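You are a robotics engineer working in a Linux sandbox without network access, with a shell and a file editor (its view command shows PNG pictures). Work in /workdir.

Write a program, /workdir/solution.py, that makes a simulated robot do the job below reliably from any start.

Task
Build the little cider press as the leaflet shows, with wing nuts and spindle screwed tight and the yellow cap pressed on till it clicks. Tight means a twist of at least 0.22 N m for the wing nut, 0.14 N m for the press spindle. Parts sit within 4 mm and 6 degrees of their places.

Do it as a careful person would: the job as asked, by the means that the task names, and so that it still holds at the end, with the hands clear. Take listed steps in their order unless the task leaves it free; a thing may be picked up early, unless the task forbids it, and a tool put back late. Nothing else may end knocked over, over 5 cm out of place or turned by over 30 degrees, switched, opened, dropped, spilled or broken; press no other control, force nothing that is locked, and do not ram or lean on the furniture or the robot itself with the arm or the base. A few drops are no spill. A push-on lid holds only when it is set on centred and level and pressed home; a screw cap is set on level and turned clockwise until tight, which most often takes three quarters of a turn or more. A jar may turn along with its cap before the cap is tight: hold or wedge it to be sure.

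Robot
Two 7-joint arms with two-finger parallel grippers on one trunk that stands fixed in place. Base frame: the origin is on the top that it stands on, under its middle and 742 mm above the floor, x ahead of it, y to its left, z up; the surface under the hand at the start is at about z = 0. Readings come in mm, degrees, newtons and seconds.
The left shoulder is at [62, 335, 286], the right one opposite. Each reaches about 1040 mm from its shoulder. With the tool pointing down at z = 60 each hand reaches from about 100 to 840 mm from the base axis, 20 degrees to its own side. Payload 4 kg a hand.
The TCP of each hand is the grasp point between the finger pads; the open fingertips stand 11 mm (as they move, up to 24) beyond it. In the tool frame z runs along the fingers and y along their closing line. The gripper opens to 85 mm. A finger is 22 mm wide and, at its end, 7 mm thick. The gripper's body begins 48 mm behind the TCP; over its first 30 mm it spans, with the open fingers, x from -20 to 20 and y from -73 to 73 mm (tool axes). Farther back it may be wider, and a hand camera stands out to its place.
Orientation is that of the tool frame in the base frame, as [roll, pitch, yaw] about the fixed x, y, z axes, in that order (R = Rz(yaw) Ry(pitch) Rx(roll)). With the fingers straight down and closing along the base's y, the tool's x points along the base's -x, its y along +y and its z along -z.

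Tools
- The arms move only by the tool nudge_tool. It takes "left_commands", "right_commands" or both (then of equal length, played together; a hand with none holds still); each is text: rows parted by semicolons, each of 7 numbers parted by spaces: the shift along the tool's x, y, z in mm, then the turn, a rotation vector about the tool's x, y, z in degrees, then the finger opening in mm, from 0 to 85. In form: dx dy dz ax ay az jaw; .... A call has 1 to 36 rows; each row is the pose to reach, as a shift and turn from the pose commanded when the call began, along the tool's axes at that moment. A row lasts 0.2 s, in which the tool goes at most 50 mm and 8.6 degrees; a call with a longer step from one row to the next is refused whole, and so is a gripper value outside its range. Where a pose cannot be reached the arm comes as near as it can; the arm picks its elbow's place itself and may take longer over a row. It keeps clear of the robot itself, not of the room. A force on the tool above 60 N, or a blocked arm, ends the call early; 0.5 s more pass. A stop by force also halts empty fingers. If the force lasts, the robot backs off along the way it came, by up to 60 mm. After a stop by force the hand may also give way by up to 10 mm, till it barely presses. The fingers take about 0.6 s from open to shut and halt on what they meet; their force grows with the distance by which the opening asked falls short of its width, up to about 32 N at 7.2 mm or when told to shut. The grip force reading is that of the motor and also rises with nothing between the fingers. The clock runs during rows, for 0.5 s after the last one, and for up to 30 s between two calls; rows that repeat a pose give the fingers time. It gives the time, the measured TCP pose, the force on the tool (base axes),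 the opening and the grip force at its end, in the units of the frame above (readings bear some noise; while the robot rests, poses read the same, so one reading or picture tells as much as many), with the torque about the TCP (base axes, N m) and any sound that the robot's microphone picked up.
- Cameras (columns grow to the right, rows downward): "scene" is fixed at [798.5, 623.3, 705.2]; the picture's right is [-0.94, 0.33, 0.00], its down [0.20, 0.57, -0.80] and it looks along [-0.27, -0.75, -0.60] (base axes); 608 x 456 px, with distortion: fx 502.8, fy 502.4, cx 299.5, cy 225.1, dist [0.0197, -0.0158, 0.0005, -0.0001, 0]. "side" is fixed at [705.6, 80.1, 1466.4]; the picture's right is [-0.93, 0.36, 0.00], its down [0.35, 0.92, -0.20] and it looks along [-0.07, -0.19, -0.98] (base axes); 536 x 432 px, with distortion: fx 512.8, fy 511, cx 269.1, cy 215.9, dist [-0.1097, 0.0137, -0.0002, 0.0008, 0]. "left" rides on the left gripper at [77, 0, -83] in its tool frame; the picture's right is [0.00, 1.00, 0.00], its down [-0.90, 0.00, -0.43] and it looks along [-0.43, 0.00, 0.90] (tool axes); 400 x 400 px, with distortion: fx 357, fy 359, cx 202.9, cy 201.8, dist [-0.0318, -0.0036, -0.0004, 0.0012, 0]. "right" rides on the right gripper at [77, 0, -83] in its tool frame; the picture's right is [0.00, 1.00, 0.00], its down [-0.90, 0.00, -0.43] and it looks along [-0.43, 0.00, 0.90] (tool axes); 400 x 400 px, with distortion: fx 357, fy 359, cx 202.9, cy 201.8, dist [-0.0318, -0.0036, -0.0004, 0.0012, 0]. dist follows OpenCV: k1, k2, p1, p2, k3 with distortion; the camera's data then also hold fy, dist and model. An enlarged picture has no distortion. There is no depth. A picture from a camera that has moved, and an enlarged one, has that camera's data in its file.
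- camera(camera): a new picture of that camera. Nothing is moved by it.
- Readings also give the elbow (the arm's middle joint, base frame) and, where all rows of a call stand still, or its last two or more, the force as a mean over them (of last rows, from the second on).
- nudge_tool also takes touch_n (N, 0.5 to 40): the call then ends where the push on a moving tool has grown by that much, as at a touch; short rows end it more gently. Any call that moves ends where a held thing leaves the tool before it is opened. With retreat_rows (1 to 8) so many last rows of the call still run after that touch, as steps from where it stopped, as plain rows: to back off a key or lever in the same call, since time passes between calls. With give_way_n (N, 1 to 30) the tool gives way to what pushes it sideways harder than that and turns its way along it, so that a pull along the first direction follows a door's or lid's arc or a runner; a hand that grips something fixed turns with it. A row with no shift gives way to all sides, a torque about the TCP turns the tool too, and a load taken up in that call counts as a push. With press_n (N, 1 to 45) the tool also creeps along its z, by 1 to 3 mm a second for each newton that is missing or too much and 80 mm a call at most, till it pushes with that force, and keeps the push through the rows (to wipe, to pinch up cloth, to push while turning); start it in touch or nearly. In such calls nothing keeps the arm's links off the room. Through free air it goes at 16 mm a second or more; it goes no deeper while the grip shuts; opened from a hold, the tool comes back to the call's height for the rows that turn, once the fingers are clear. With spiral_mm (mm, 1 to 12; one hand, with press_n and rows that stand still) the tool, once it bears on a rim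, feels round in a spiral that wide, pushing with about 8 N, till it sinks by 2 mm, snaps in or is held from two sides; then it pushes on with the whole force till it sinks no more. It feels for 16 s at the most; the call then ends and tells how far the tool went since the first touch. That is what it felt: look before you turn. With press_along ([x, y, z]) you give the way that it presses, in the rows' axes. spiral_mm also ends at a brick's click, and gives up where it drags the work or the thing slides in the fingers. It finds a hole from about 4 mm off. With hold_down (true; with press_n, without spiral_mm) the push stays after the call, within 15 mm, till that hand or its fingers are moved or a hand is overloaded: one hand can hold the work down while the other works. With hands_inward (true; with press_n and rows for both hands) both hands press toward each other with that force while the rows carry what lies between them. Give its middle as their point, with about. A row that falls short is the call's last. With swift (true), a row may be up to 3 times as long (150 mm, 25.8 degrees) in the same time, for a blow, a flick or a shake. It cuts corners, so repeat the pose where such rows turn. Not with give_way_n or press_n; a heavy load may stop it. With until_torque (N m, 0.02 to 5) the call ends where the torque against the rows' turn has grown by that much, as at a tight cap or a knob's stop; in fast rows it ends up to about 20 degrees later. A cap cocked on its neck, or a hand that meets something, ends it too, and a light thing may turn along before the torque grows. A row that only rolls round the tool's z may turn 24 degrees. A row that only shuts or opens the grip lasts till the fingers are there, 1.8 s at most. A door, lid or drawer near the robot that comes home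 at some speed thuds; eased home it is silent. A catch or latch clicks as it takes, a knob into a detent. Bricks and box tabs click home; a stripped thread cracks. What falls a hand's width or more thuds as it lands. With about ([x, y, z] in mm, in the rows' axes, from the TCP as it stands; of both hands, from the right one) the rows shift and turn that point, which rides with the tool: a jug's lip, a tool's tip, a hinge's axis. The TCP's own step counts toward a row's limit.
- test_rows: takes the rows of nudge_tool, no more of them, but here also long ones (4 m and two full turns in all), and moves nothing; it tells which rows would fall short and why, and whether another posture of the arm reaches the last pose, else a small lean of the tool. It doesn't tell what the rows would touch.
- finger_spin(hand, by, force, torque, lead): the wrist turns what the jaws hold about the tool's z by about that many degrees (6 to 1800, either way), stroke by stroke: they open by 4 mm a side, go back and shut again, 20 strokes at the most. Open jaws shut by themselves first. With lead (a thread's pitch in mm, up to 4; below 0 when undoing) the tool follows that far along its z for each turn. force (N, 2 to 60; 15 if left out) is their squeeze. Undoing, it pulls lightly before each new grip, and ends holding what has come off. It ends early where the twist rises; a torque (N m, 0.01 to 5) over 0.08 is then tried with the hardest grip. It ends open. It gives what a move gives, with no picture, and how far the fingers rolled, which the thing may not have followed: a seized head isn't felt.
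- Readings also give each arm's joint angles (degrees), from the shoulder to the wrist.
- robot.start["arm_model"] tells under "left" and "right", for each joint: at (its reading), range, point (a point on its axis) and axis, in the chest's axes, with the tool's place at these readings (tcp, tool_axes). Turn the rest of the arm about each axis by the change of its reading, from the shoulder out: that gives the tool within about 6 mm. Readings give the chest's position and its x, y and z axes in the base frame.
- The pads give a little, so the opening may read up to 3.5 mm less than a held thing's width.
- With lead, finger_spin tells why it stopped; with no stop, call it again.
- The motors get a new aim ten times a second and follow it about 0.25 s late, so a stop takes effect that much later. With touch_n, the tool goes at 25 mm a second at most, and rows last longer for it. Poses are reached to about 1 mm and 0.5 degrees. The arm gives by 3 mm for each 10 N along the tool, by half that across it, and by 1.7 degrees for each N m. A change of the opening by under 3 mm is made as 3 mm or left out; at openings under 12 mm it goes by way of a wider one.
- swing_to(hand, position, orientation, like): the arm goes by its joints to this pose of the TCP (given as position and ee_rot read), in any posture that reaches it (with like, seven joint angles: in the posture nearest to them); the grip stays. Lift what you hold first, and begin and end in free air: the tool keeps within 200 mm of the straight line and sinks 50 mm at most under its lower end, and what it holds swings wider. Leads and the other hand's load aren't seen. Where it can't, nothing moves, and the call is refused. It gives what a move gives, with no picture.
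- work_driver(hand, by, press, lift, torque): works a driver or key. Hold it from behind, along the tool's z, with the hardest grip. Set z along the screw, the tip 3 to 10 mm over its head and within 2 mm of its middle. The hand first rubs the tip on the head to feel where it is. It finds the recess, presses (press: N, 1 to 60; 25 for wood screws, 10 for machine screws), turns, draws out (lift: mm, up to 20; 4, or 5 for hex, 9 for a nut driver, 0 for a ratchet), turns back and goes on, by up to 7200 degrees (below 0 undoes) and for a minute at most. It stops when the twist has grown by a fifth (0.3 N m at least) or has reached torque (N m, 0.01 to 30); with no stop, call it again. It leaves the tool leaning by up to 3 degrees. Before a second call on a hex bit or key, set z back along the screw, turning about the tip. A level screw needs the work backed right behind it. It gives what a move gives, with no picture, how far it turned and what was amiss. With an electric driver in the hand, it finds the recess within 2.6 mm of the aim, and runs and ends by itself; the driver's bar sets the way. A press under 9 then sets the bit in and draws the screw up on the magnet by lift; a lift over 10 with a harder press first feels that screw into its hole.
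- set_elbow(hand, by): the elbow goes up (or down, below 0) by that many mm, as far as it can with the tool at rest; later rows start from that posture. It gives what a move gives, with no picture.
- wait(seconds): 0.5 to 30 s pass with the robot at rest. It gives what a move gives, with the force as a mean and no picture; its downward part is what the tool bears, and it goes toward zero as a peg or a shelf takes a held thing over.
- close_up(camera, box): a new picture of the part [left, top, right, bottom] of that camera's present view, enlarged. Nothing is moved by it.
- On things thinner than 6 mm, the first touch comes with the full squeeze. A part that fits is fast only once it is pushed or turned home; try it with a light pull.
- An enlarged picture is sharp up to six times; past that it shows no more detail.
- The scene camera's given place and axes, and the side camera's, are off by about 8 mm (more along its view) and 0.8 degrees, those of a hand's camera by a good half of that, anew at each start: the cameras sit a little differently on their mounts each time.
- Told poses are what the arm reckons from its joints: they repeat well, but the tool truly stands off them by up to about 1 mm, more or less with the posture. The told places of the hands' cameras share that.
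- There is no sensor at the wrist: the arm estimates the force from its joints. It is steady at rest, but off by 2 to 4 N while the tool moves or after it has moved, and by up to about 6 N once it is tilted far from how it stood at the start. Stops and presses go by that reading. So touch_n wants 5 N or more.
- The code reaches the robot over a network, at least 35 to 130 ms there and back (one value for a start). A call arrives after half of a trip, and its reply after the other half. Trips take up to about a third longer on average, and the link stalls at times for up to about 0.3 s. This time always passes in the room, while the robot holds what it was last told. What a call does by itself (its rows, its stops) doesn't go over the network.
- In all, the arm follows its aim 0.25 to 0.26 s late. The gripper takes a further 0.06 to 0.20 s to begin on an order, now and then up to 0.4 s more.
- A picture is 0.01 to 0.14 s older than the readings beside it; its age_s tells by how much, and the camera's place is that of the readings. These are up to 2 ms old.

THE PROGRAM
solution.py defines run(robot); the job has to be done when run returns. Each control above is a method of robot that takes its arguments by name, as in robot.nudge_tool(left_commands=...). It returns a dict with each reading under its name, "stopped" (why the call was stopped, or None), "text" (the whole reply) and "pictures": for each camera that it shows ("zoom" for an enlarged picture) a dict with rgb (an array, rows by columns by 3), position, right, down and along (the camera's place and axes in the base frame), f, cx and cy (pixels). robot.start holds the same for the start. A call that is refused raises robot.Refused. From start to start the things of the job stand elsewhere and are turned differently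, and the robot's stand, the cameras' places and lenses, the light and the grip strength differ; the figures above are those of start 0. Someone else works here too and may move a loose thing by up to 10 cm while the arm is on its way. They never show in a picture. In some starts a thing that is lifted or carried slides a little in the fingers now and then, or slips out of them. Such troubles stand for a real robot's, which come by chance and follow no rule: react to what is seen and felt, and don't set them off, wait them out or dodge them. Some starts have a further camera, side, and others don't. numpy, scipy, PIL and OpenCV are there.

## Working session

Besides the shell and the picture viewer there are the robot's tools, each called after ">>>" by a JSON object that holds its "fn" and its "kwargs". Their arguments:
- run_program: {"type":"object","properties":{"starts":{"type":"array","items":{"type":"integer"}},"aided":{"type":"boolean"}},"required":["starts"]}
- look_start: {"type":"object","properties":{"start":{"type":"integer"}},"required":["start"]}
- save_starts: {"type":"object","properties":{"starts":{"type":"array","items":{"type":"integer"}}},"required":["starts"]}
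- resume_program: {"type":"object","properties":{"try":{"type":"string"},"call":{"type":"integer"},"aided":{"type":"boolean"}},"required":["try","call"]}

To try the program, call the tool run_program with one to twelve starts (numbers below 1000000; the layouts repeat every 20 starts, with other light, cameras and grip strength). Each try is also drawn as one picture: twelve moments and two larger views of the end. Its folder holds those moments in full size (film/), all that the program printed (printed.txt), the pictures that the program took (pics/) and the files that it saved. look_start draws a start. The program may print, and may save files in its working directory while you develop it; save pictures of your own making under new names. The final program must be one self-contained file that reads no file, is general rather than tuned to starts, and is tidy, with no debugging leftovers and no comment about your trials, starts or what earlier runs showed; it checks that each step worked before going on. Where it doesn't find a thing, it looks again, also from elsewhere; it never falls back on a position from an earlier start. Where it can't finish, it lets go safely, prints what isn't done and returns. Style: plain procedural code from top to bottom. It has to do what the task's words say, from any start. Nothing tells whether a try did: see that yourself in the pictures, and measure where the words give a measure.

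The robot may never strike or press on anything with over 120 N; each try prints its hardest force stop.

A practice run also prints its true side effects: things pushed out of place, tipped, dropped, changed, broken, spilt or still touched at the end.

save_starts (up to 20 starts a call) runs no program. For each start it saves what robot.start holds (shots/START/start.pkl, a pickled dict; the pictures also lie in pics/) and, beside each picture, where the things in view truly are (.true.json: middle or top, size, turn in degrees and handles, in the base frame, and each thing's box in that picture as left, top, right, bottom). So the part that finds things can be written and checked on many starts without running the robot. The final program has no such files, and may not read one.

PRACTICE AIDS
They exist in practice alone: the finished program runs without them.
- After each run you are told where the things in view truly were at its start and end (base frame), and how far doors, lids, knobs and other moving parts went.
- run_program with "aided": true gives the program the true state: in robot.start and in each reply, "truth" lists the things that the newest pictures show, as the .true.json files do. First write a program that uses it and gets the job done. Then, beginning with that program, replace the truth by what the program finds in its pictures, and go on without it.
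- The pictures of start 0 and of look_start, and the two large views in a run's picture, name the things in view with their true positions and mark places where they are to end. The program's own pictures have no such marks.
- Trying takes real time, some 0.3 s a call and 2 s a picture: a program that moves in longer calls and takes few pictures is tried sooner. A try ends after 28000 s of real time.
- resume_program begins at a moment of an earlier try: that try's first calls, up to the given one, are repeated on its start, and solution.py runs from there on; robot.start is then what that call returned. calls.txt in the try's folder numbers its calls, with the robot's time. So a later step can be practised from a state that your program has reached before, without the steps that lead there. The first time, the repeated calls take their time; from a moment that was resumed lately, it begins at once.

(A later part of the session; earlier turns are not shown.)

```bash
cd /workdir && cat src/50_find.py
```

```text
# ---------------------------------------------------------------- finding the press

def redness(rgb):
    red, green, blue = np.moveaxis(rgb.astype(np.float32) + 12, 2, 0)
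    return (red > 1.9 * green) & (green < 1.35 * blue)


def press_guesses():
    """Places where the fixed cameras show something like the press's red base, the likeliest first."""
    guesses, thing = [], SHAPES["sockets"]
    for name in ("scene", "side"):
        if name in state["robot"].start["pictures"]:
            picture = state["robot"].camera(camera=name)["pictures"][name]
            lens = np.array([[picture["f"], 0, picture["cx"]], [0, picture.get("fy", picture["f"]), picture["cy"]], [0, 0, 1]])
            view = make_view(dict(picture, rgb=cv2.undistort(picture["rgb"], lens, np.array(picture.get("dist", [0] * 5), float))))
            view["slant"] = 4
            for place in sweep([view], thing, upright_turns(thing, 0, 3), pose(450), (450, 450), 3, most=4):
                ring = project(view, moved(place, np.vstack([circle(radius, FLOOR) for radius in (25, 45, 78)])))
                red = sample(redness(view["rgb"]).astype(np.float32), ring[None]).mean()
                guesses.append((match_quality([view], thing, place) + 0.5 * red, place))
    guesses = [place for _, place in sorted(guesses, key=lambda guess: -guess[0])]
    return guesses[:3] + [pose(450, y) for y in (0, -200, 200)]


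def sight_press(hand, guess):
    """The press's pose from a look at the guessed place, or None."""
    travel(hand, viewpoint(hand, guess[:3, 3] + [0, 0, FLOOR], azimuth(hand, guess), 370, 15), 85)
    views, thing = [look(hand)], SHAPES["sockets"]
    starts = sweep(views, thing, upright_turns(thing, 0, 1.5), pose(*guess[:2, 3]), (150, 150), 1.5, most=2)
    place, quality = best_fit(views, thing, starts, (5, 5, 4, 0.5, 0.5, 4), reaches=(4, 3, 2))
    return pose(*place[:2, 3], 0, yaw_of(place) + 180 * (place[:2, 1] @ place[:2, 3] < 0)) if quality > 0.3 else None


def calibrate(hand):
    """Fits the camera's mount and the press's pose, as this arm reckons it, to views of the floor's stripes."""
    arm, views, stripes = state[hand], [], SHAPES["stripes"]
    press = arm["press"]
    floor, middle = press[:3, 3] + [0, 0, FLOOR], azimuth(hand, press)
    for turn, side in ((-90, 1), (-30, -1), (30, 1), (90, -1)):
        travel(hand, downward(*press[:2, 3], 262, middle + turn) @ pose(y=55 * side), 85)
        views.append(look(hand, floor, 75))
    glide(hand, downward(*press[:2, 3], 262, middle + 90))
    for turn in (90, 30, -30, -90):
        glide(hand, downward(*press[:2, 3], 170, middle + turn))
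        views.append(look(hand, floor, 65))
    lift(hand, 90)
    spread = np.array([4, 4, 4, 0.5, 0.5, 0.5, 20, 20, 10])

    def placed(values):
        values = values * spread
        return arm["told mount"] @ twist(values[:6]), press @ pose(values[6], values[7], 0, values[8])

    def errors(values):
        mount, place = placed(values)
        return np.concatenate([misfit(dict(view, pose=view["tool"] @ mount), place, found) / 0.3
                               for view, found in zip(views, matches)] + [values])

    matches = []
    for view in views:
        rough = sweep([view], SHAPES["sockets"], [(np.eye(4), np.arange(-3, 3.1, 1))], press, (14, 14), 0.7)[0]
        matches.append(edge_matches(view, stripes, fit([view], stripes, rough, (2, 2, 5, 0.5, 0.5, 1), (1.2, 0.8))[0], 0.6))
    values = np.zeros(9)
    for _ in range(3):
        values = least_squares(errors, values, loss="soft_l1").x
        arm["mount"], arm["press"] = placed(values)
        for view in views:
            view["pose"] = view["tool"] @ arm["mount"]
        matches = [edge_matches(view, stripes, arm["press"], 0.7) for view in views]
    return match_quality(views, stripes, arm["press"]) > 0.5


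def find_press():
    for hand in HANDS:
        park(hand)
    for guess in press_guesses():
        first = use(nearest_hand(guess))
        second = HANDS[1 - HANDS.index(first)]
        state[first]["press"] = sight_press(first, guess)
        if state[first]["press"] is not None:
            state.update(built=[("base", np.eye(4))],
                         shunned=[("table", np.eye(4))] + [("leaflet's space", pose(x)) for x in (-250, 250)])
            if calibrate(first):
                state[second]["press"] = state[first]["press"]
                if calibrate(use(second)) or calibrate(second):
                    return
            state.update(built=[], shunned=[])
    raise Trouble("the press's base was not found")


# ---------------------------------------------------------------- finding the parts

def stand_under(name, place):
    """What holds such a part upright on the board, as a list of things."""
    return [(SHAPES[name + "'s stand"], place)] if name + "'s stand" in SHAPES and tilt_of(place) < 8 else []


def is_possible(name, place):
    """Whether a part could lie so: resting on something, and not inside anything."""
    things = fixed_things("left") + loose_parts() + (state["stands"] if tilt_of(place) > 8 else [])
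    room = clearance(body_of(name), place, things)
    core = min(distance_from(thing, moved(inv(at), middle_of(name, place)[None])) for thing, at in things)
    return room > -6.5 and core > 2 and (room < 6 or lowest(name, place) < 35)


def settled(name, place):
    """The place made exactly level and set on the board if it is nearly so, or else just clear of what is under it."""
    if name in REVERSIBLE and tilt_of(place) > 90:
        place = upended(name, place)
    if tilt_of(place) < 4:
        x, y, z = middle_of(name, place) - SHAPES[name]["middle"]
        place = pose(x, y, BOARD if abs(z - BOARD) < 3.5 else z, yaw_of(place))
    return raised(place, np.clip(-clearance(body_of(name), place, fixed_things("left")), 0, 3))


def judged(views, name, start, freedom):
    """A part's pose refined from a start, and how sure it is. A lying stave has a plain face, unlike the racks' slats."""
    thing, others = SHAPES[name], standing("left") + loose_parts() + stand_under(name, start)
    place, quality = fit(views, thing, start, freedom, (3, 2, 1.2), others)
    if name == "stave" and tilt_of(place) > 8:
        quality -= 0.02 * max(0, mottling(views, thing, place, others) - 10)
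    return place, quality * (quality > 0.15 and is_possible(name, place))


def spot(views, name, area, spans, rise=0.0):
    """Places in an area where views show such a part, the clearest first: upright on the board, or with a rise,
    turned any way up to that height."""
    thing, places = SHAPES[name], []
    step = 2.5 if name == "beam" else np.clip(thing["radius"] / 16, 1.5, 2.5 if rise else 1.5)
    turns = any_turns(name, 0, step) if rise else upright_turns(thing, BOARD, step)
    starts = sweep(views, thing, turns, area, spans, step, rise, 150 if rise else 80, standing("left") + loose_parts())
    fits = [judged(views, name, start, (3, 3, 3, 6, 6, 6) if rise else (3, 3, 0.1, 0.1, 0.1, 6)) for start in starts]
    for place, quality in sorted(fits, key=lambda found: -found[1]):
        if quality > max(0.15, 0.5 * max(found[1] for found in fits)) and \
                all(norm(middle_of(name, place) - middle_of(name, other)) > 20 for other in places):
            places.append(place)
    return places


def survey():
    """Looks over the board on both sides of the press, and then closer at the parts of which there are several.
    The leaflet stands behind the side that is free of staves."""
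    press, views = state["left"]["press"], []
    stations = [press @ pose(along, 60, BOARD) for along in (-340, -120, 120, 340)]
    for hand in sorted(HANDS, key=is_parked):
        for station in (station for station in stations if nearest_hand(station) == hand):
            for turn in (-30, 30):
                tool = viewpoint(hand, station[:3, 3], azimuth(hand, station) + turn, 430, 15)
                if strain(hand, tool) < BARRED:
                    travel(use(hand), tool, 85)
                    views.append(look(hand))
    for name in sorted(PARTS, key=lambda name: (PARTS[name]["count"], -SHAPES[name]["radius"])):
        count = PARTS[name]["count"]
        places = spot(views, name, press @ pose(y=60), (480, 210))[:count]
        if count > 1 and places:
            group = np.mean([middle_of(name, place) for place in places if gap(place, places[0]) < 200], axis=0)
            close = look_around(use(nearest_hand(pose(*group))), group + [0, 0, SHAPES[name]["height"] / 4], 135, 3 + count // 4, 6)
            places = spot(close, name, pose(*group[:2]), (150, 150))[:count] or places
        state["found"][name] = sorted((settled(name, place) for place in places), key=lambda place: gap(place, press))
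        state["stands"] += [stand for place in state["found"][name] for stand in stand_under(name, place)]
    side = np.sign(sum((inv(press) @ place)[0, 3] for place in state["found"]["stave"]))
    state["shunned"] = [(name, place) for name, place in state["shunned"] if place[0, 3] * side <= 0]


def pin_down(hand, name, guess):
    """The pose of a part, turned any way, from close views of where it seems to be; or None."""
    thing, starts = SHAPES[name], [guess]
    views = look_around(hand, middle_of(name, guess), thing["radius"] + 15, 3, 6)
    step = np.clip(thing["radius"] / 16, 1.0, 2.5)
    if views and thing["radius"] < 60:
        turns = any_turns(name, lowest(name, guess) - 6, step)
        starts += sweep(views, thing, turns, pose(*middle_of(name, guess)[:2]), (12, 12), step, 12, 30, standing(hand))
    place, quality = max((judged(views, name, start, (3, 3, 3, 5, 5, 5)) for start in starts), key=lambda found: found[1])
    return settled(name, place) if quality > 0.48 else None


def search(name, point):
    """Looks round a point for missing parts of a kind, and puts them first among those found."""
    hand, area = use(nearest_hand(pose(*point))), pose(*point[:2])
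    top = points_of(standing(hand)[1:])[:, 2].max(initial=FLOOR) if gap(area, state[hand]["press"]) < 220 else 35
    views = look_around(hand, np.r_[point[:2], min(top - 10, 70)], 175, 4, 6)
    for rise in (0, top + 10) if views else ():
        for guess in spot(views, name, area, (140, 140), rise)[:3 if rise else 1] if missing(name) else ():
            if missing(name) and is_possible(name, guess):
                place = pin_down(hand, name, guess)
                state["found"][name][:0] = [] if place is None else [place]


def whereabouts(name):
    """The next place to try for a part, or None. If one has gone astray, the table is searched outwards from its trail."""
    press, trail, places = state["left"]["press"], state["trail"], state["found"][name]
    if trail is not None or not places:
        points = [moved(press, np.array([x, y, 0])) for x in range(-400, 401, 200) for y in (-230, -40, 150)]
        points.sort(key=lambda point: gap(pose(*point), press if trail is None else pose(*trail)))
        for point in points if trail is None else [trail] + points:
            if missing(name):
                search(name, point)
    state["trail"] = None
    return places.pop(0) if places else None


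def inspect(hand, name, guess):
    """The exact pose of a part from a close look at where it should be, or None."""
    thing, middle = SHAPES[name], middle_of(name, guess)
    views, area = [look(hand, middle, thing["radius"] + 12)], pose(*middle[:2])
    yaws = np.arange(-30, 31, 5) if thing["period"] or tilt_of(guess) > 8 else [0]
    starts = [guess] + sweep(views, thing, [(inv(area) @ guess, yaws)], area, (14, 14), 0.7, most=2)
    others = standing(hand) + loose_parts() + stand_under(name, guess)
    place, quality = best_fit(views, thing, starts, (3, 3, 0.1, 0.1, 0.1, 4 if len(yaws) > 1 else 0), others=others)
    return place if quality > 0.45 else None
```

```bash
cd /workdir && cat src/60_handle.py
```

```text
# ---------------------------------------------------------------- choosing a grip
# A grip is the tool's pose in the part's frame. Goals are pairs of a cost and a pose in the press's frame.

def contact(pinch, grip):
    """How long a stretch of the pinched faces the pads meet."""
    x, z = np.mgrid[-10:11, 0:24].reshape(2, -1)
    pad = moved(grip, np.c_[x, 0 * x, fingertips(pinch["width"]) - z])
    on_face = (np.abs(pad @ np.cross(grip[:3, 1], [0, 0, 1])) <= max(pinch["length"], 1)) & (pad[:, 2] >= pinch["low"]) & (pad[:, 2] <= pinch["high"])
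    return norm(np.ptp(pad[on_face], axis=0)) if on_face.any() else 0.0


def grips_of(name, place):
    """The ways to pinch a part that lies at a place: their costs, pinches and grips."""
    ground, slope = lowest(name, place), np.degrees(np.arctan2(place[2, 1], place[2, 0]))
    for rank, pinch in enumerate(PINCHES[name]):
        tip = fingertips(pinch["width"])
        corners = np.array([[x, y * (pinch["opening"] / 2 + 7), tip] for x in (-11, 11) for y in (-1, 1)])
        if pinch["length"] == 0 or name == "hoop":
            yaws = (slope if tilt_of(place) > 2 else 0) + np.arange(0, 360, 30)
        else:
            yaws = (pinch["yaw"], pinch["yaw"] + 180)
        shifts = {"beam": [(x, 0) for x in (0, -40, 40, -75, 75, -110, 110)], "hoop": [(0, -HOOP_RADIUS), (0, HOOP_RADIUS)]}
        for yaw, lean in itertools.product(yaws, range(-176, 177, 8)):
            turn = downward(0, 0, pinch["hold"] + 5 + 11 * abs(np.sin(np.radians(lean))), yaw)
            if tilt_of(place @ turn @ pose(pitch=lean)) < 180 - STEEPEST_LEAN or abs((place @ turn)[2, 1]) > 0.6:
                continue
            for (x, y), up in itertools.product(shifts.get(name, [(0, 0)]), (0, -4, -8, -14, -22, -44, 6, 13.5)):
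                tool = place @ turn @ pose(x, y, -up, pitch=lean) @ pose(z=5 - tip)
                grip = inv(place) @ raised(tool, max(0.0, ground + 1.8 - moved(tool, corners)[:, 2].min()))
                stretch = contact(pinch, grip)
                if stretch >= 4:
                    yield (12 if name == "nut" else 6) * rank + abs(x) / 8 + 3 * bool(up) + abs(up) / 3 + 2 * max(0, 8 - stretch), pinch, grip


def crowding(room, tool, things, weight):
    """A cost for coming near things with the hand; with a weight of BARRED they must not be touched."""
    free = clearance(room, tool, things)
    return max(0.0, 8 - free) / 2 + weight * (np.clip(2 - free, 0, 15) if weight < BARRED else free < 0.5)


def best_goal(hand, name, pinch, grip, goals, limit=BARRED):
    """The cost and the pose of the goal that suits a grip best, of those that cost less than the limit."""
    part, press, options, best = PARTS[name], state[hand]["press"], [], None
    for cost, goal in goals:
        tool = press @ goal @ grip
        cost += strain(hand, tool)
        if cost < limit:
            camera_outside = tool[:2, 0] @ (tool - press)[:2, 3] > 0
            options.append((cost + strain(hand, raised(tool, part["mouth"] + 15)) / 1.01 + 1.5 * camera_outside, press @ goal))
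    for cost, goal in sorted(options, key=lambda option: option[0]):
        if cost < min(limit, 0.9 * BARRED):
            room, tool = hand_shape(pinch["width"], pinch["width"] + 9), raised(goal @ grip, part["rest"] - 1)
            cost += crowding(room, tool, fixed_things(hand), BARRED) + crowding(room, tool, loose_parts(), 5)
            cost += BARRED * (clearance(body_of(name), raised(goal, part["rest"]), loose_parts()) < 2)
            limit, best = (cost, goal) if cost < limit else (limit, best)
    return limit, best


def stand_off(name, pinch, grip):
    """How far back along its axis the tool must be for the fingertips to be clear of the part."""
    points = moved(inv(grip), SHAPES[name]["points"])
    return fingertips(pinch["width"]) - points[np.abs(points[:, 0]) < 25, 2].min() + 8


def plan(name, guess, goals, failed):
    """The hand, the part's pose, the pinch and the grip that suit both its place and a goal, unlike the tool poses that failed."""
    options, best, limit = [], None, 0.9 * BARRED
    for place in [guess, upended(name, guess)] if name in REVERSIBLE and tilt_of(guess) > 30 else [guess]:
        for cost, pinch, grip in grips_of(name, place):
            tool = place @ grip
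            cost += 8 * sum(np.abs(six_of(inv(tool) @ other)).max() < 7 for other in failed)
            options += [(cost + strain(hand, tool) + 2 * is_parked(hand), hand, place, pinch, grip) for hand in HANDS]
    for cost, hand, place, pinch, grip in sorted(options, key=lambda option: option[0]):
        if cost >= limit:
            break
        tool, hover = place @ grip, place @ grip @ pose(z=-stand_off(name, pinch, grip) - 35)
        cost += max(strain(hand, hover), strain(hand, raised(tool, 60))) / 1.01
        cost += best_goal(hand, name, pinch, grip, goals, limit - cost)[0] if cost < limit else 0
        for extra, opening in ((0, pinch["opening"]), (4, pinch["width"] + 9)):
            room = hand_shape(pinch["width"], opening)
            if cost + extra < limit - 0.5 and clearance(room, tool, [(body_of(name), place)]) > -0.5:
                extra += (crowding(room, tool, fixed_things(hand), BARRED) + crowding(room, hover, fixed_things(hand), BARRED)
                          + crowding(room, tool, loose_parts() + state["stands"], 5))
                if cost + extra < limit - 0.5:
                    limit, best = cost + extra, (hand, place, dict(pinch, opening=opening), grip)
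    return best


def resting_goals(name, near):
    """Free places on the board for a part to be gripped anew: upright if it can be, else as nearly so as it can."""
    press, thing, things = state["left"]["press"], SHAPES[name], standing("left") + loose_parts() + state["stands"]
    taken = moved(inv(press), np.r_[points_of(things), [moved(at, other["middle"]) for other, at in things]])[:, :2]
    spots, goals = np.mgrid[-380:381:20, -70:131:20].reshape(2, -1).T, []
    costs = (norm(spots - middle_of(name, inv(press) @ near)[:2], axis=1) / 50 + np.abs(spots[:, 1] - 50) / 30
             - np.minimum(cdist(spots, taken).min(axis=1), 80) / 6)
    costs[hidden(moved(press, np.insert(spots, 2, BOARD + 2, axis=1)), np.array([0, 0, 1e6]), things)] = np.inf
    spins = range(0, 360, thing["period"] // 2 or 30)
    turns = [np.eye(4), pose(pitch=180)] + [pose(pitch=90) @ pose(yaw=spin) for spin in spins]
    while len(goals) < 600 and costs.min() < np.inf:
        spot, cost = spots[costs.argmin()], costs.min() + 15
        costs[norm(spots - spot, axis=1) < 70] = np.inf
        for yaw, turn in itertools.product(range(0, 360, 30), turns):
            goal = pose(*spot, 0, yaw) @ turn @ pose(*-thing["middle"])
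            goal = raised(goal, BOARD - lowest(name, goal))
            if cdist(moved(goal, thing["points"][::4])[:, :2], taken[norm(taken - spot, axis=1) < thing["radius"] + 12]).min(initial=99) > 12:
                goals.append((cost + tilt_of(goal), goal))
    return goals


# ---------------------------------------------------------------- taking and placing

def holds(hand, pinch):
    return -4 < state[hand]["width"] - pinch["width"] < 3


def let_go(hand, opening, distance):
    """Opens the fingers and draws them back along the tool."""
    state[hand]["load"] = None
    set_jaw(hand, opening)
    glide(hand, state[hand]["aim"] @ pose(z=-distance), step=25)


def drag(name, place):
    """Draws a part towards free room with the shut fingertips on its top. Tells whether a hand could get there."""
    points, press = moved(place, body_of(name)["points"]), state["left"]["press"]
    tall = points_of(fixed_things("left") + loose_parts() + state["stands"])
    tall = tall[tall[:, 2] > points[:, 2].min() + 4, :2]
    top = points[points[:, 2] > points[:, 2].max() - 2]
    top = top[norm(top - top.mean(axis=0), axis=1).argmin()] if name == "hoop" else top.mean(axis=0)
    way = max(circle(40, 0, sides=12), key=lambda way: sum(min(50, cdist((points + share * way)[::3, :2], tall).min()) for share in (0.2, 0.5, 1))
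              - abs(moved(inv(press), top + way)[1] - 50) / 4 - abs(way @ place[:3, 0]) * (name in ("beam", "handle")))
    options = []
    for hand, yaw, pitch, roll in itertools.product(HANDS, range(0, 360, 30), (0, -18, 18, -36, 36), (0, -25, 25)):
        tool = downward(*top, yaw) @ pose(pitch=pitch, roll=roll) @ pose(z=-fingertips(0))
        ends = (tool, pose(*way) @ tool, raised(tool, 45))
        cost = max(strain(hand, end) for end in ends)
        if cost < BARRED:
            options.append((cost + max(crowding(hand_shape(0, 4), end, fixed_things(hand) + loose_parts(), BARRED) for end in ends), hand, tool))
    cost, hand, tool = min(options, key=lambda option: option[0], default=(BARRED, None, None))
    if cost < BARRED:
        state["trail"] = top + way
        travel(use(hand), raised(tool, 45), 0)
        feel(hand, raised(tool, -8), 6)
        feel(hand, pose(*way) @ state[hand]["aim"], 20)
        lift(hand, 45)
    return cost < BARRED


def fetch(name, guess, goals, failed):
    """Lifts the part that lies at about the guessed place. Gives the hand that holds it."""
    way = plan(name, guess, goals, failed) or plan(name, guess, resting_goals(name, guess), failed)
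    if way is None:
        if not drag(name, guess):
            state["found"][name].append(guess)
        raise Trouble(f"the {name} lies where the fingers cannot get at it")
    hand, guess, pinch, grip = way
    arm, back = state[use(hand)], stand_off(name, pinch, grip)
    failed.append(guess @ grip)
    state["trail"] = middle_of(name, guess)
    travel(hand, guess @ grip @ pose(z=-back - 35), pinch["opening"])
    place = inspect(hand, name, guess)
    if place is None:
        raise Trouble(f"the {name} is not where it was seen")
    if np.abs(six_of(inv(guess) @ place)).max() > 6:
        state["found"][name].insert(0, place)
        state["trail"] = None
        raise Trouble(f"the {name} has shifted")
    glide(hand, place @ grip @ pose(z=-back))
    feel(hand, place @ grip)
    seen = inspect(hand, name, place)
    if seen is not None and gap(seen, place) < 3.5 and contact(pinch, inv(seen) @ arm["pose"]) >= 4:
        set_jaw(hand, 0)
    if arm["jaw"] > 0 or not holds(hand, pinch):
        let_go(hand, pinch["opening"], back + 20)
        raise Trouble(f"the {name} was not gripped")
    centred = inv(grip)
    centred[[0, 2], 3] = (inv(arm["pose"]) @ seen)[[0, 2], 3]
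    arm.update(load=name, pinch=pinch, grip=inv(centred), source=seen)
    state["trail"] = None
    lift(hand, 18 + max([7] + [stand["height"] for stand, _ in stand_under(name, seen)]))
    return hand


def measure_hold(hand):
    """Finds from a picture how the part lies in the fingers now; it may have slid or swung. Gives the view."""
    arm, name = state[hand], state[hand]["load"]
    thing = SHAPES[name]
    view = look(hand, middle_of(name, held_pose(hand)), thing["radius"] + 12)
    check_load(hand)
    tool, others = view["tool"], standing(hand)
    expected = tool @ inv(arm["grip"])
    pads = tool @ pose(z=fingertips(arm["width"]) - 6) @ pose(pitch=np.degrees(np.arctan2(-tool[2, 0], -tool[2, 2])))
    edges = visible_edges(thing, expected, view, others)
    slides = np.array([pads @ pose(x, 0, z, pitch=pitch) for x in range(-8, 9) for z in range(-5, 15) for pitch in range(-24, 25, 2)])
    slides = slides @ inv(pads) @ expected
    ranks = np.argsort(-agreement(view, slides, edges[::1 + len(edges) // 120], 2.0).mean(axis=1))
    spin = bool(thing["period"]) or abs(expected[:3, 2] @ pads[:3, 2]) < 0.9
    place, quality = fit([view], thing, expected, (0.7, 0.7, 1.5, 0.7, 1, 0.7 * spin), others=others, pivot=pads)
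    slid, merit = best_fit([view], thing, slides[ranks[:40:8]], (2, 0.7, 3, 1.5, 4, 2 * spin), others=others, pivot=pads)
    if merit > quality + 0.12:
        place, quality = slid, merit
    if quality < 0.4 or not holds(hand, arm["pinch"]):
        raise Trouble(f"the {name} lies askew in the fingers")
    arm["grip"] = inv(place) @ tool
    return view


def tip_target(hand, point):
    """The aim that brings the middle of the held part's underside to a point, without turning the tool."""
    arm = state[hand]
    target = arm["aim"].copy()
    target[:3, 3] = point + (arm["pose"] - held_pose(hand))[:3, 3]
    return target


def insert(hand, goal):
    """Lowers the held part into its place, as far as the fingers can follow it, and lets it go."""
    arm, name = state[hand], state[hand]["load"]
    part, width, hover = PARTS[name], arm["pinch"]["width"], PARTS[name]["mouth"] + 13
    travel(hand, raised(goal @ arm["grip"], hover + 2))
    for x, y in ((0, 0), (0, 0), (0, 0.8), (0, -0.8), (1.2, 0), (-1.2, 0), (0, 1.6), (0, -1.6), (2.4, 0), (-2.4, 0)):
        for _ in range(3):
            view = measure_hold(hand)
            turn = six_of(inv(goal) @ held_pose(hand))[3:]
            depth = next((depth for depth in np.arange(-3, part["mouth"], 0.5)
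                          if clearance(hand_shape(width, width + 9), raised(goal @ arm["grip"], depth), standing(hand)) > 1.2), BARRED)
            if depth > part["rest"] + 1 or strain(hand, goal @ arm["grip"]) >= BARRED:
                raise Trouble(f"the {name} cannot be set in as it lies in the fingers")
            if norm(turn) > 0.8:
                glide(hand, raised(goal @ arm["grip"], hover))
            if norm(turn) < 3:
                break
        point = moved(pose(*goal[:3, 3], heading(arm["pose"])), np.array([x, y, 0]))
        if name == "stave":
            others = standing(hand) + [(SHAPES[name], held_pose(hand))]
            seen, quality = fit([view], SHAPES["stripes"], arm["press"], (1, 1, 0, 0, 0, 0.1), (1.2, 0.8), others)
            point += (seen @ inv(arm["press"]) @ goal - goal)[:3, 3] * (quality > 0.6)
        glide(hand, tip_target(hand, point + [0, 0, hover - 2]))
        feel(hand, tip_target(hand, point + [0, 0, depth]), 7)
        height = held_pose(hand)[2, 3] - goal[2, 3]
        if height < max(part["rest"], depth + 1):
            let_go(hand, width + 9, stand_off(name, arm["pinch"], arm["grip"]) + 32)
            return
        lift(hand, hover - height)
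        if height > part["mouth"] + 6:
            break
    raise Trouble(f"the {name} does not go in")


def resting_place(hand, goals):
    """Where to set the held part down, if possible so that the next grip can take it to a goal or turn it farther up."""
    arm, name = state[hand], state[hand]["load"]
    rests, places = resting_goals(name, held_pose(hand)), []
    while len(places) < 10:
        place = best_goal(hand, name, arm["pinch"], arm["grip"], rests)[1]
        if place is None:
            break
        if not goals or plan(name, place, goals + [rest for rest in rests if tilt_of(rest[1]) < tilt_of(place) - 45], []):
            return place
        places.append(place)
        tried = inv(arm["press"]) @ place
        rests = [(cost + 3 * (gap(rest, tried) < 60), rest) for cost, rest in rests if not np.allclose(rest, tried)]
    return (places + [arm["source"]])[0]


def set_down(hand, goals=()):
    """Sets a part that is still held down on the board, or else on what is under it."""
    arm, name = state[hand], state[hand]["load"]
    if name:
        with contextlib.suppress(Trouble):
            travel(hand, raised(resting_place(hand, goals) @ arm["grip"], 30))
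    if arm["load"]:
        feel(hand, raised(arm["aim"], -15 - lowest(name, held_pose(hand))), 6)
        state["trail"] = middle_of(name, held_pose(hand))
        let_go(hand, arm["pinch"]["opening"], stand_off(name, arm["pinch"], arm["grip"]) + 20)


def locate(views, hand, name, goal, low, high):
    """The pose of a part that has been let go between two heights above its goal, or None."""
    thing, others, starts = SHAPES[name], standing(hand), []
    for yaw in np.arange(0, thing["period"], 4) if name in ("nut", "spindle") else [0]:
        stack = np.array([raised(goal, z) @ pose(yaw=yaw) for z in np.arange(low, high + 0.1, 0.7)])
        scores = sum(agreement(view, stack, visible_edges(thing, stack[0], view, others), 1.5).mean(axis=1) for view in views)
        starts += [(scores[k], stack[k]) for k in np.argsort(-scores)[:2]]
    starts = [start for _, start in sorted(starts, key=lambda start: -start[0])[:6]] + [goal]
    loose = 1.5 if name in ("hoop", "plate", "block") else 0.4
    place, quality = best_fit(views, thing, starts, (loose, loose, 2, 1, 1, 3 * bool(thing["period"])), others=others)
    return place if quality > 0.35 else None
```

```bash
cd /workdir && cat src/70_steps.py; cat dev/hook.py dev/drop.py dev/x12.py dev/build.py
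```

```text
# ---------------------------------------------------------------- making a part fast
# Each of these takes the hand that let the part go and the part's home, and gives its place in the press's frame.

def see_home(hand, name, home):
    """Looks whether a part that only has to be put in its place is home."""
    press, radius = state[hand]["press"], SHAPES[name]["radius"] + 10
    goal = press @ home
    middle = middle_of(name, goal) + [0, 0, SHAPES[name]["height"] / 5]
    for count in (0, 3) if name in ("stave", "handle") else (2, 3):
        views = look_around(hand, middle, radius, count, 10) if count else [look(hand, middle, radius)]
        place = locate(views, hand, name, goal, -2, PARTS[name]["mouth"] / 2 + 5) if views else None
        if place is not None and place[2, 3] - goal[2, 3] < 2.8 and np.abs(six_of(inv(goal) @ place)).max() < 4:
            return inv(press) @ pose(*place[:2, 3], goal[2, 3], yaw_of(place))
    raise Trouble(f"the {name} is not home")


def roll(hand, angle, jaw, **options):
    """Turns the tool about its own axis, clockwise from above."""
    start, count = state[hand]["aim"], int(abs(angle) / 23) + 1
    return send(hand, [start @ pose(yaw=angle * (k + 1) / count) for k in range(count)], jaw, **options)


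def tighten(hand, idle, limits):
    """Turns on in small steps. Tells whether the twist rose to a limit: a count of last readings and their mean."""
    readings = []
    while len(readings) < 24 and wrist_turn(hand, state[hand]["aim"]) > -165:
        start = state[hand]["aim"]
        send(hand, [start @ pose(yaw=2)] + [start @ pose(yaw=4)] * 3)
        readings.append(state[hand]["torque"][2] - idle)
        if any(len(readings) >= count and np.mean(readings[-count:]) >= mean for count, mean in limits):
            return True
    return False


def screw_down(hand, name, home):
    """Screws a nut or the spindle, which sits at the start of its thread, down in half turns till it is tight."""
    lead, opening, alarm, limits = THREADS[name]
    hand = use(nearest_hand(state[hand]["press"] @ home))
    arm, thing, pinch = state[hand], SHAPES[name], PINCHES[name][0]
    goal, idle, tight = arm["press"] @ home, [0.0], False
    hold = goal[2, 3] + pinch["hold"] + fingertips(pinch["width"])
    for _ in range(6):
        travel(hand, downward(*goal[:2, 3], goal[2, 3] + thing["height"] + 60, azimuth(hand, goal) + 60), opening)
        view = look(hand, middle_of(name, goal) + [0, 0, 5 + thing["height"] / 5], thing["radius"] + 10)
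        place = locate([view], hand, name, goal, -1, 12)
        if place is None or gap(place, goal) > 2.5 or tilt_of(place) > 6:
            raise Trouble(f"the {name} is not on its thread")
        height = place[2, 3] - goal[2, 3]
        if tight and height < 2:
            return inv(arm["press"]) @ pose(*place[:2, 3], goal[2, 3], yaw_of(place))
        tools = [downward(*place[:2, 3], hold + max(0, height), yaw_of(place) + yaw) for yaw in range(0, 360, thing["period"])]
        tool, tight = min(tools, key=lambda tool: abs(wrist_turn(hand, tool) - 30)), False
        glide(hand, raised(tool, 25))
        for _ in range(int(2 * height / lead) + 4) if feel(hand, tool) else ():
            set_jaw(hand, 0)
            if not holds(hand, pinch):
                break
            angle = wrist_turn(hand, arm["aim"]) + 90
            if roll(hand, angle, 0, until_torque=alarm)["stopped"] or height - angle / 360 * lead < -0.6:
                tight = tighten(hand, np.median(idle), limits)
                break
            idle.append(arm["torque"][2])
            height -= angle / 360 * lead
            set_jaw(hand, opening)
            roll(hand, -180, opening)
            glide(hand, downward(*place[:2, 3], hold + max(0, height), heading(arm["aim"])))
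        let_go(hand, opening, 30)
    raise Trouble(f"the {name} does not come tight")


def press_on(hand, name, home):
    """Pushes the cap down with the shut fingertips, step by step, till it clicks."""
    hand = use(nearest_hand(state[hand]["press"] @ home))
    arm, thing = state[hand], SHAPES[name]
    goal = arm["press"] @ home
    target = downward(*goal[:2, 3], goal[2, 3] + thing["height"] + fingertips(0), azimuth(hand, goal))
    travel(hand, raised(target, 45), 48)
    place = locate([look(hand, middle_of(name, goal), thing["radius"] + 10)], hand, name, goal, -1, 8)
    if place is None or gap(place, goal) > 2.5:
        raise Trouble(f"the {name} is not on the spindle")
    glide(hand, raised(target, 25), 0)
    glide(hand, raised(target, 10))
    idle, state["sounds"] = arm["force"][2], ""
    feel(hand, raised(target, -10), 6)
    for _ in range(30):
        if clicked() or arm["force"][2] - idle > 50:
            break
        if send(hand, [raised(arm["aim"], -1), *[raised(arm["aim"], -2)] * 3])["stopped"]:
            break
    lift(hand, arm["pose"][2, 3] - arm["aim"][2, 3] + 40)
    if not clicked():
        raise Trouble(f"the {name} did not click")
    return home


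def clicked():
    return "snap" in state["sounds"] or "click" in state["sounds"]


# ---------------------------------------------------------------- the job

def homes(name, centre, yaw=0.0, cost=0.0):
    """The goals at which a part is home on the upright through a pose, at all the yaws that serve."""
    period = 30 if name == "nut" else SHAPES[name]["period"] or 30
    return [(cost, pose(*centre[:2, 3], PARTS[name]["home"], yaw + turn)) for turn in range(0, 360, period)]


def mount(name, goals, make_fast=see_home):
    """Fetches a part, sets it in at one of the goals and makes it fast. Gives its place in the press's frame."""
    failed = []
    for _ in range(14):
        try:
            for hand in HANDS:
                set_down(hand, goals)
            guess = whereabouts(name)
            if guess is None:
                break
            hand = fetch(name, guess, goals, failed)
            arm = state[hand]
            goal = best_goal(hand, name, arm["pinch"], arm["grip"], goals)[1]
            if goal is None:
                raise Trouble(f"the {name} needs another grip")
            insert(hand, goal)
            state["trail"] = middle_of(name, goal)
            place = make_fast(hand, name, inv(arm["press"]) @ goal)
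            state.update(trail=None, built=state["built"] + [(name, place)])
            return place
        except Trouble as trouble:
            print(f"Trying again: {trouble}.")
    raise Trouble(f"the {name} could not be mounted")


def build(done):
    centre = np.eye(4)
    find_press()
    survey()
    sockets = [pose(yaw=yaw) @ pose(STAVE_RADIUS, yaw=90) for yaw in (180, 0, 216, 324, 144, 36, 252, 288, 108, 72)]
    while sockets:
        stave = mount("stave", [goal for rank, socket in enumerate(sockets) for goal in homes("stave", socket, yaw_of(socket), 4 * rank)])
        sockets = [socket for socket in sockets if gap(socket, stave) > 10]
    done.append("staves")
    mount("hoop", homes("hoop", centre))
    done.append("hoop")
    plate = mount("plate", homes("plate", centre))
    done.append("plate")
    mount("block", homes("block", plate))
    done.append("block")
    beam = mount("beam", homes("beam", centre))
    done.append("beam")
    for post in (pose(-POST_RADIUS), pose(POST_RADIUS)):
        mount("nut", homes("nut", post), screw_down)
    done.append("wing nuts")
    spindle = mount("spindle", homes("spindle", beam, 2), screw_down)
    done.append("spindle")
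    mount("handle", homes("handle", spindle, wrapped(yaw_of(spindle), 90)))
    done.append("handle")
    mount("cap", homes("cap", spindle), press_on)
    done.append("cap")


def run(robot):
    begin(robot)
    done = []
    try:
        build(done)
    except (Trouble, robot.Refused) as trouble:
        print(f"Stopped: {trouble}.")
    for step, hand in itertools.product((set_down, park), HANDS):
        try:
            step(hand)
        except (Trouble, robot.Refused) as trouble:
            print(f"The {hand} hand could not clear up: {trouble}.")
    missing = [step for step in ("staves", "hoop", "plate", "block", "beam", "wing nuts", "spindle", "handle", "cap") if step not in done]
    print("Not done: " + ", ".join(missing) + "." if missing else "The press is built.")

# ---- dev hook
import pickle as _pk, time as _tm, sys as _sys, traceback as _tb
np.set_printoptions(suppress=True,precision=2,linewidth=250,legacy='1.25')
_V=[];_T0=_tm.time();_N=[0,0.0];_LOG=open('log.txt','w',buffering=1)
_print=print
def log(*a): _print('%4d %6.1f'%tuple(_N),*a,file=_LOG)
def print(*a): log('##',*a);_print('%4d'%_N[0],*a)
def P6(m): return None if m is None else np.r_[m[:3,3],Rotation.from_matrix(m[:3,:3]).as_euler('xyz',degrees=True)[::-1]].round(1)
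def _who(k=2):
    f=_sys._getframe(k);out=[]
    while f and len(out)<2:
        if f.f_code.co_name not in('g','<genexpr>','<listcomp>','follow','glide','look_around','send','look'): out.append(f.f_code.co_name)
        f=f.f_back
    return '<'.join(out)
_look=look
def look(hand,*a,**k):
    v=_look(hand,*a,**k);v['n']=len(_V);v['hand']=hand;v['width']=state[hand]['width'];_V.append(v['n']);v['by']=_who();v['call']=_N[0]
    with open('views.pkl','ab') as f: _pk.dump({k:v[k] for k in('pose','tool','f','centre','rgb','n','hand','width','by','call')},f)
    return v
_fit=fit;_F=[]
def fit(views,thing,place,*a,**k):
    r=_fit(views,thing,place,*a,**k)
    name=[n for n,s in SHAPES.items() if s is thing]
    d=dict(name=name[0] if name else '?',views=[v.get('n') for v in views],cams=[v['pose'] for v in views],start=place,place=r[0],q=r[1]);_F.append(d)
    with open('fits.pkl','ab') as f: _pk.dump(d,f)
    return r
_send=send
def send(hand,poses,jaw=None,**o):
    who=_who();a=state[hand];r=None
    try:
        r=_send(hand,poses,jaw,**o);return r
    finally:
        e=six_of(inv(poses[-1])@a['pose']);stop=(r['stopped'] if r else 'EXC') or ''
        extra={k:v for k,v in (r or {}).items() if not k.startswith(('left','right','chest','text','time','stopped','pictures','stops so')) or 'short' in k}
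        if stop or np.abs(e).max()>2.5 or extra or who.startswith(('tighten','press_on')) or (who.startswith('roll') and jaw==0) or (a['load'] and abs(a['width']-a['pinch']['width'])>2.5 and a['jaw']==0):
            log('  send',who,hand,len(poses),P6(a['pose']),'e',e.round(1),'F',a['force'].round(1),'T',a['torque'],'w',a['width'],stop.replace('the force on the tool changed by as much as was asked','touch').split(';')[0][:90],extra or '', a['joints'] if np.abs(e).max()>2.5 and not stop else '')
def _wrap(name,fmt):
    f=globals()[name]
    def g(*a,**k):
        n=len(_F);t=_tm.process_time();pre=state[a[0]].get('grip') if a and isinstance(a[0],str) and a[0] in HANDS else None
        try: r=f(*a,**k)
        except Trouble:
            if name=='measure_hold': log(name,'FAILED',_q(_F[n:]))
            raise
        t=_tm.process_time()-t;log(name,fmt(a,r,_F[n:],pre),'cpu %.0f'%t if t>3 else '');return r
    globals()[name]=g
_q=lambda F:'v%s q'%(F[-1]['views'] if F else '')+' '.join('%.2f'%f['q'] for f in F[:9])
_D=lambda a,b:None if b is None else six_of(inv(a)@b).round(1)
_wrap('inspect',lambda a,r,F,p:f"{a[0]} {a[1]} {P6(r)} d {_D(a[2],r)} {_q(F)}")
_wrap('measure_hold',lambda a,r,F,p:f"{a[0]} {state[a[0]]['load']} w {state[a[0]]['width']} d {_D(p,state[a[0]]['grip'])} free {_D(p,inv(max(F[1:],key=lambda f:f['q'])['place'])@r['tool'])} {_q(F)}")
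_wrap('locate',lambda a,r,F,p:f"{a[1]} {a[2]} {_D(a[3],r)} {_q(F)}")
_J=[];_judged=judged
def judged(*a): r=_judged(*a);_J.append(r);return r
def _M(n,P): return np.r_[middle_of(n,inv(state['left']['press'])@P),tilt_of(P)].round().astype(int).tolist()
_wrap('spot',lambda a,r,F,p:f"{a[1]} v{[v['n'] for v in a[0]]} "+' '.join('%.2f%s'%([q for Q,q in _J if Q is P][0],_M(a[1],P)) for P in r[:PARTS[a[1]]['count']+2]))
_wrap('pin_down',lambda a,r,F,p:f"{a[1]} {None if r is None else (_M(a[1],r),P6(r))} v{F[-1]['views']} best %.2f raw %.2f"%(max(q for _,q in _J[-len(F):]),max(f['q'] for f in F)))
_wrap('search',lambda a,r,F,p:f"{a[0]} {moved(inv(state['left']['press']),a[1]).round()} missing {missing(a[0])}")
_wrap('drag',lambda a,r,F,p:f"{a[0]} {r} trail {state['trail']}")
_wrap('resting_place',lambda a,r,F,p:f"{_M(state[a[0]]['load'],r)}")
_wrap('plan',lambda a,r,F,p:f"{a[0]} {len(a[2])} goals "+('None' if r is None else f"{r[0]} w{r[2]['width']}/{r[2]['opening']} grip {P6(r[3])} tool {P6(r[1]@r[3])} joints {state[r[0]]['joints']}"))
_wrap('calibrate',lambda a,r,F,p:f"{a[0]} {r} {P6(state[a[0]]['press'])} {six_of(inv(state[a[0]]['told mount'])@state[a[0]]['mount'])}")
_wrap('tighten',lambda a,r,F,p:f"{a[:2]} {r}")
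_let_go=let_go
def let_go(hand,*a):
    if state[hand]['load']: log('let_go',state[hand]['load'],'in press frame',P6(inv(state[hand]['press'])@held_pose(hand)))
    return _let_go(hand,*a)
def dump_state(name='state.pkl'):
    _pk.dump({k:v for k,v in state.items() if k!='robot'},open(name,'wb'))
def load_state(robot,path):
    state.update(_pk.load(open(path,'rb')));state['robot']=robot
    note(robot.wait(seconds=.5))
    for h in HANDS: state[h]['aim']=state[h]['pose']
class _R:
    def __init__(s,r): s.r=r;s.start=r.start;s.Refused=r.Refused
    def __getattr__(s,n):
        def f(*a,**k):
            x=getattr(s.r,n)(*a,**k);_N[0]+=1;_N[1]=x.get('time_s',_N[1])
            if n=='swing_to': log('swing',x[k['hand']+'_joint angles'])
            return x
        return f
_whereabouts=whereabouts
def whereabouts(name):
    log('=====',name,'real %.0f'%(_tm.time()-_T0))
    if name!='stave' or len(state['built'])==1 or state['trail'] is not None: dump_state('state_%d.pkl'%_N[0])
    return _whereabouts(name)
_run=run
def run(robot):
    try: _run(_R(robot))
    except Exception: log(_tb.format_exc());_print(_tb.format_exc()[-600:])
    log('end real %.0f'%(_tm.time()-_T0));dump_state()

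# ---- dev: forced drops
_rng=np.random.default_rng(int(abs(_tm.time()*1000))%100000)
DROPS={}
_insert=insert
def insert(hand,goal):
    arm=state[hand];name=arm['load']
    if DROPS.get(name) and DROPS[name].pop(0):
        rec=[];g=globals();f=g['follow']
        class Stop(Exception): pass
        def grab(h,poses,jaw=None): rec.extend(poses);raise Stop
        g['follow']=grab
        try: travel(hand,raised(goal@arm['grip'],PARTS[name]['mouth']+12))
        except Stop: pass
        g['follow']=f
        k=max(1,int(len(rec)*_rng.uniform(.1,.85)));arm['load']=None
        rows=rec[:k+2][-30:] if k+2<=30 else None
        if rows is None: follow(hand,rec[:k-20]);rows=rec[k-20:k+2]
        text='; '.join(' '.join('%.3f'%v for v in [*six_of(inv(arm['aim'])@p),0 if i<len(rows)-3 else 85]) for i,p in enumerate(rows))
        r=note(state['robot'].nudge_tool(**{hand+'_commands':text}));arm.update(aim=arm['pose'],jaw=85)
        state['trail']=middle_of(name,held_pose(hand));log('FORCED DROP',name,state['trail'].round(),r.get('heard'))
        raise Trouble('forced drop')
    return _insert(hand,goal)

def build(done):
    centre=np.eye(4);find_press();survey()
    log('found',{k:len(v) for k,v in state['found'].items()})
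    if MODE(state['robot'].start)=='staves':
        DROPS['stave']=[0,1,0,1,0,0,1,0,0,0,1,0,0,1,0];DROPS['hoop']=[1]
        sockets = [pose(yaw=yaw) @ pose(STAVE_RADIUS, yaw=90) for yaw in (180, 0, 216, 324, 144, 36, 252, 288, 108, 72)]
        while sockets:
            stave = mount("stave", [goal for rank, socket in enumerate(sockets) for goal in homes("stave", socket, yaw_of(socket), 4 * rank)])
            sockets = [socket for socket in sockets if gap(socket, stave) > 10]
        mount("hoop", homes("hoop", centre));return
    DROPS.update(plate=[1],block=[1],beam=[1],nut=[1,0,1],spindle=[1],handle=[1],cap=[1])
    got={}
    for name,goals,f in(('plate',lambda:homes('plate',centre),see_home),('block',lambda:homes('block',got.get('plate',centre)),see_home),('beam',lambda:homes('beam',centre),see_home),
        ('nut',lambda:homes('nut',pose(-108)),screw_down),('nut',lambda:homes('nut',pose(108)),screw_down),('spindle',lambda:homes('spindle',got['beam'],2),screw_down),
        ('handle',lambda:homes('handle',got['spindle'],wrapped(yaw_of(got['spindle']),90)),see_home),('cap',lambda:homes('cap',got['spindle']),press_on)):
        try: got[name]=mount(name,goals(),f);print('MOUNTED',name)
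        except Trouble as t: print('GAVE UP',name,t)
KEY={0: (543.4, 492.7), 1: (453.4, 498.3), 2: (540.3, 451.6), 3: (425.0, 476.8), 4: (487.3, 498.6), 5: (424.5, 430.8), 6: (429.6, 427.4), 7: (458.3, 237.6), 8: (431.1, 496.8), 9: (543.3, 423.2), 10: (538.8, 443.0), 11: (408.2, 424.9), 12: (450.9, 238.0), 13: (438.5, 421.6), 14: (366.9, 431.5), 15: (540.8, 527.7), 16: (420.0, 426.3), 17: (502.2, 521.7), 18: (452.1, 408.1), 19: (458.9, 514.8)}
def START(s): return min(KEY,key=lambda n:abs(KEY[n][0]-s['left_position'][0])+abs(KEY[n][1]-s['right_position'][0]))
def MODE(s): return 'staves' if START(s) in (0,3) else 'rest'
import sys,glob
parts=[open(f).read().strip('\n') for f in sorted(glob.glob('src/*.py'))]
out='\n\n\n'.join(parts)+'\n'
for f in sys.argv[1:]: out+='\n'+open('dev/'+f+'.py').read()
open('solution.py','w').write(out);compile(out,'s','exec');print(len(out.splitlines()),'lines')
```

```bash
cd /workdir && python3 dev/build.py hook drop x12
```

```text
1644 lines
```

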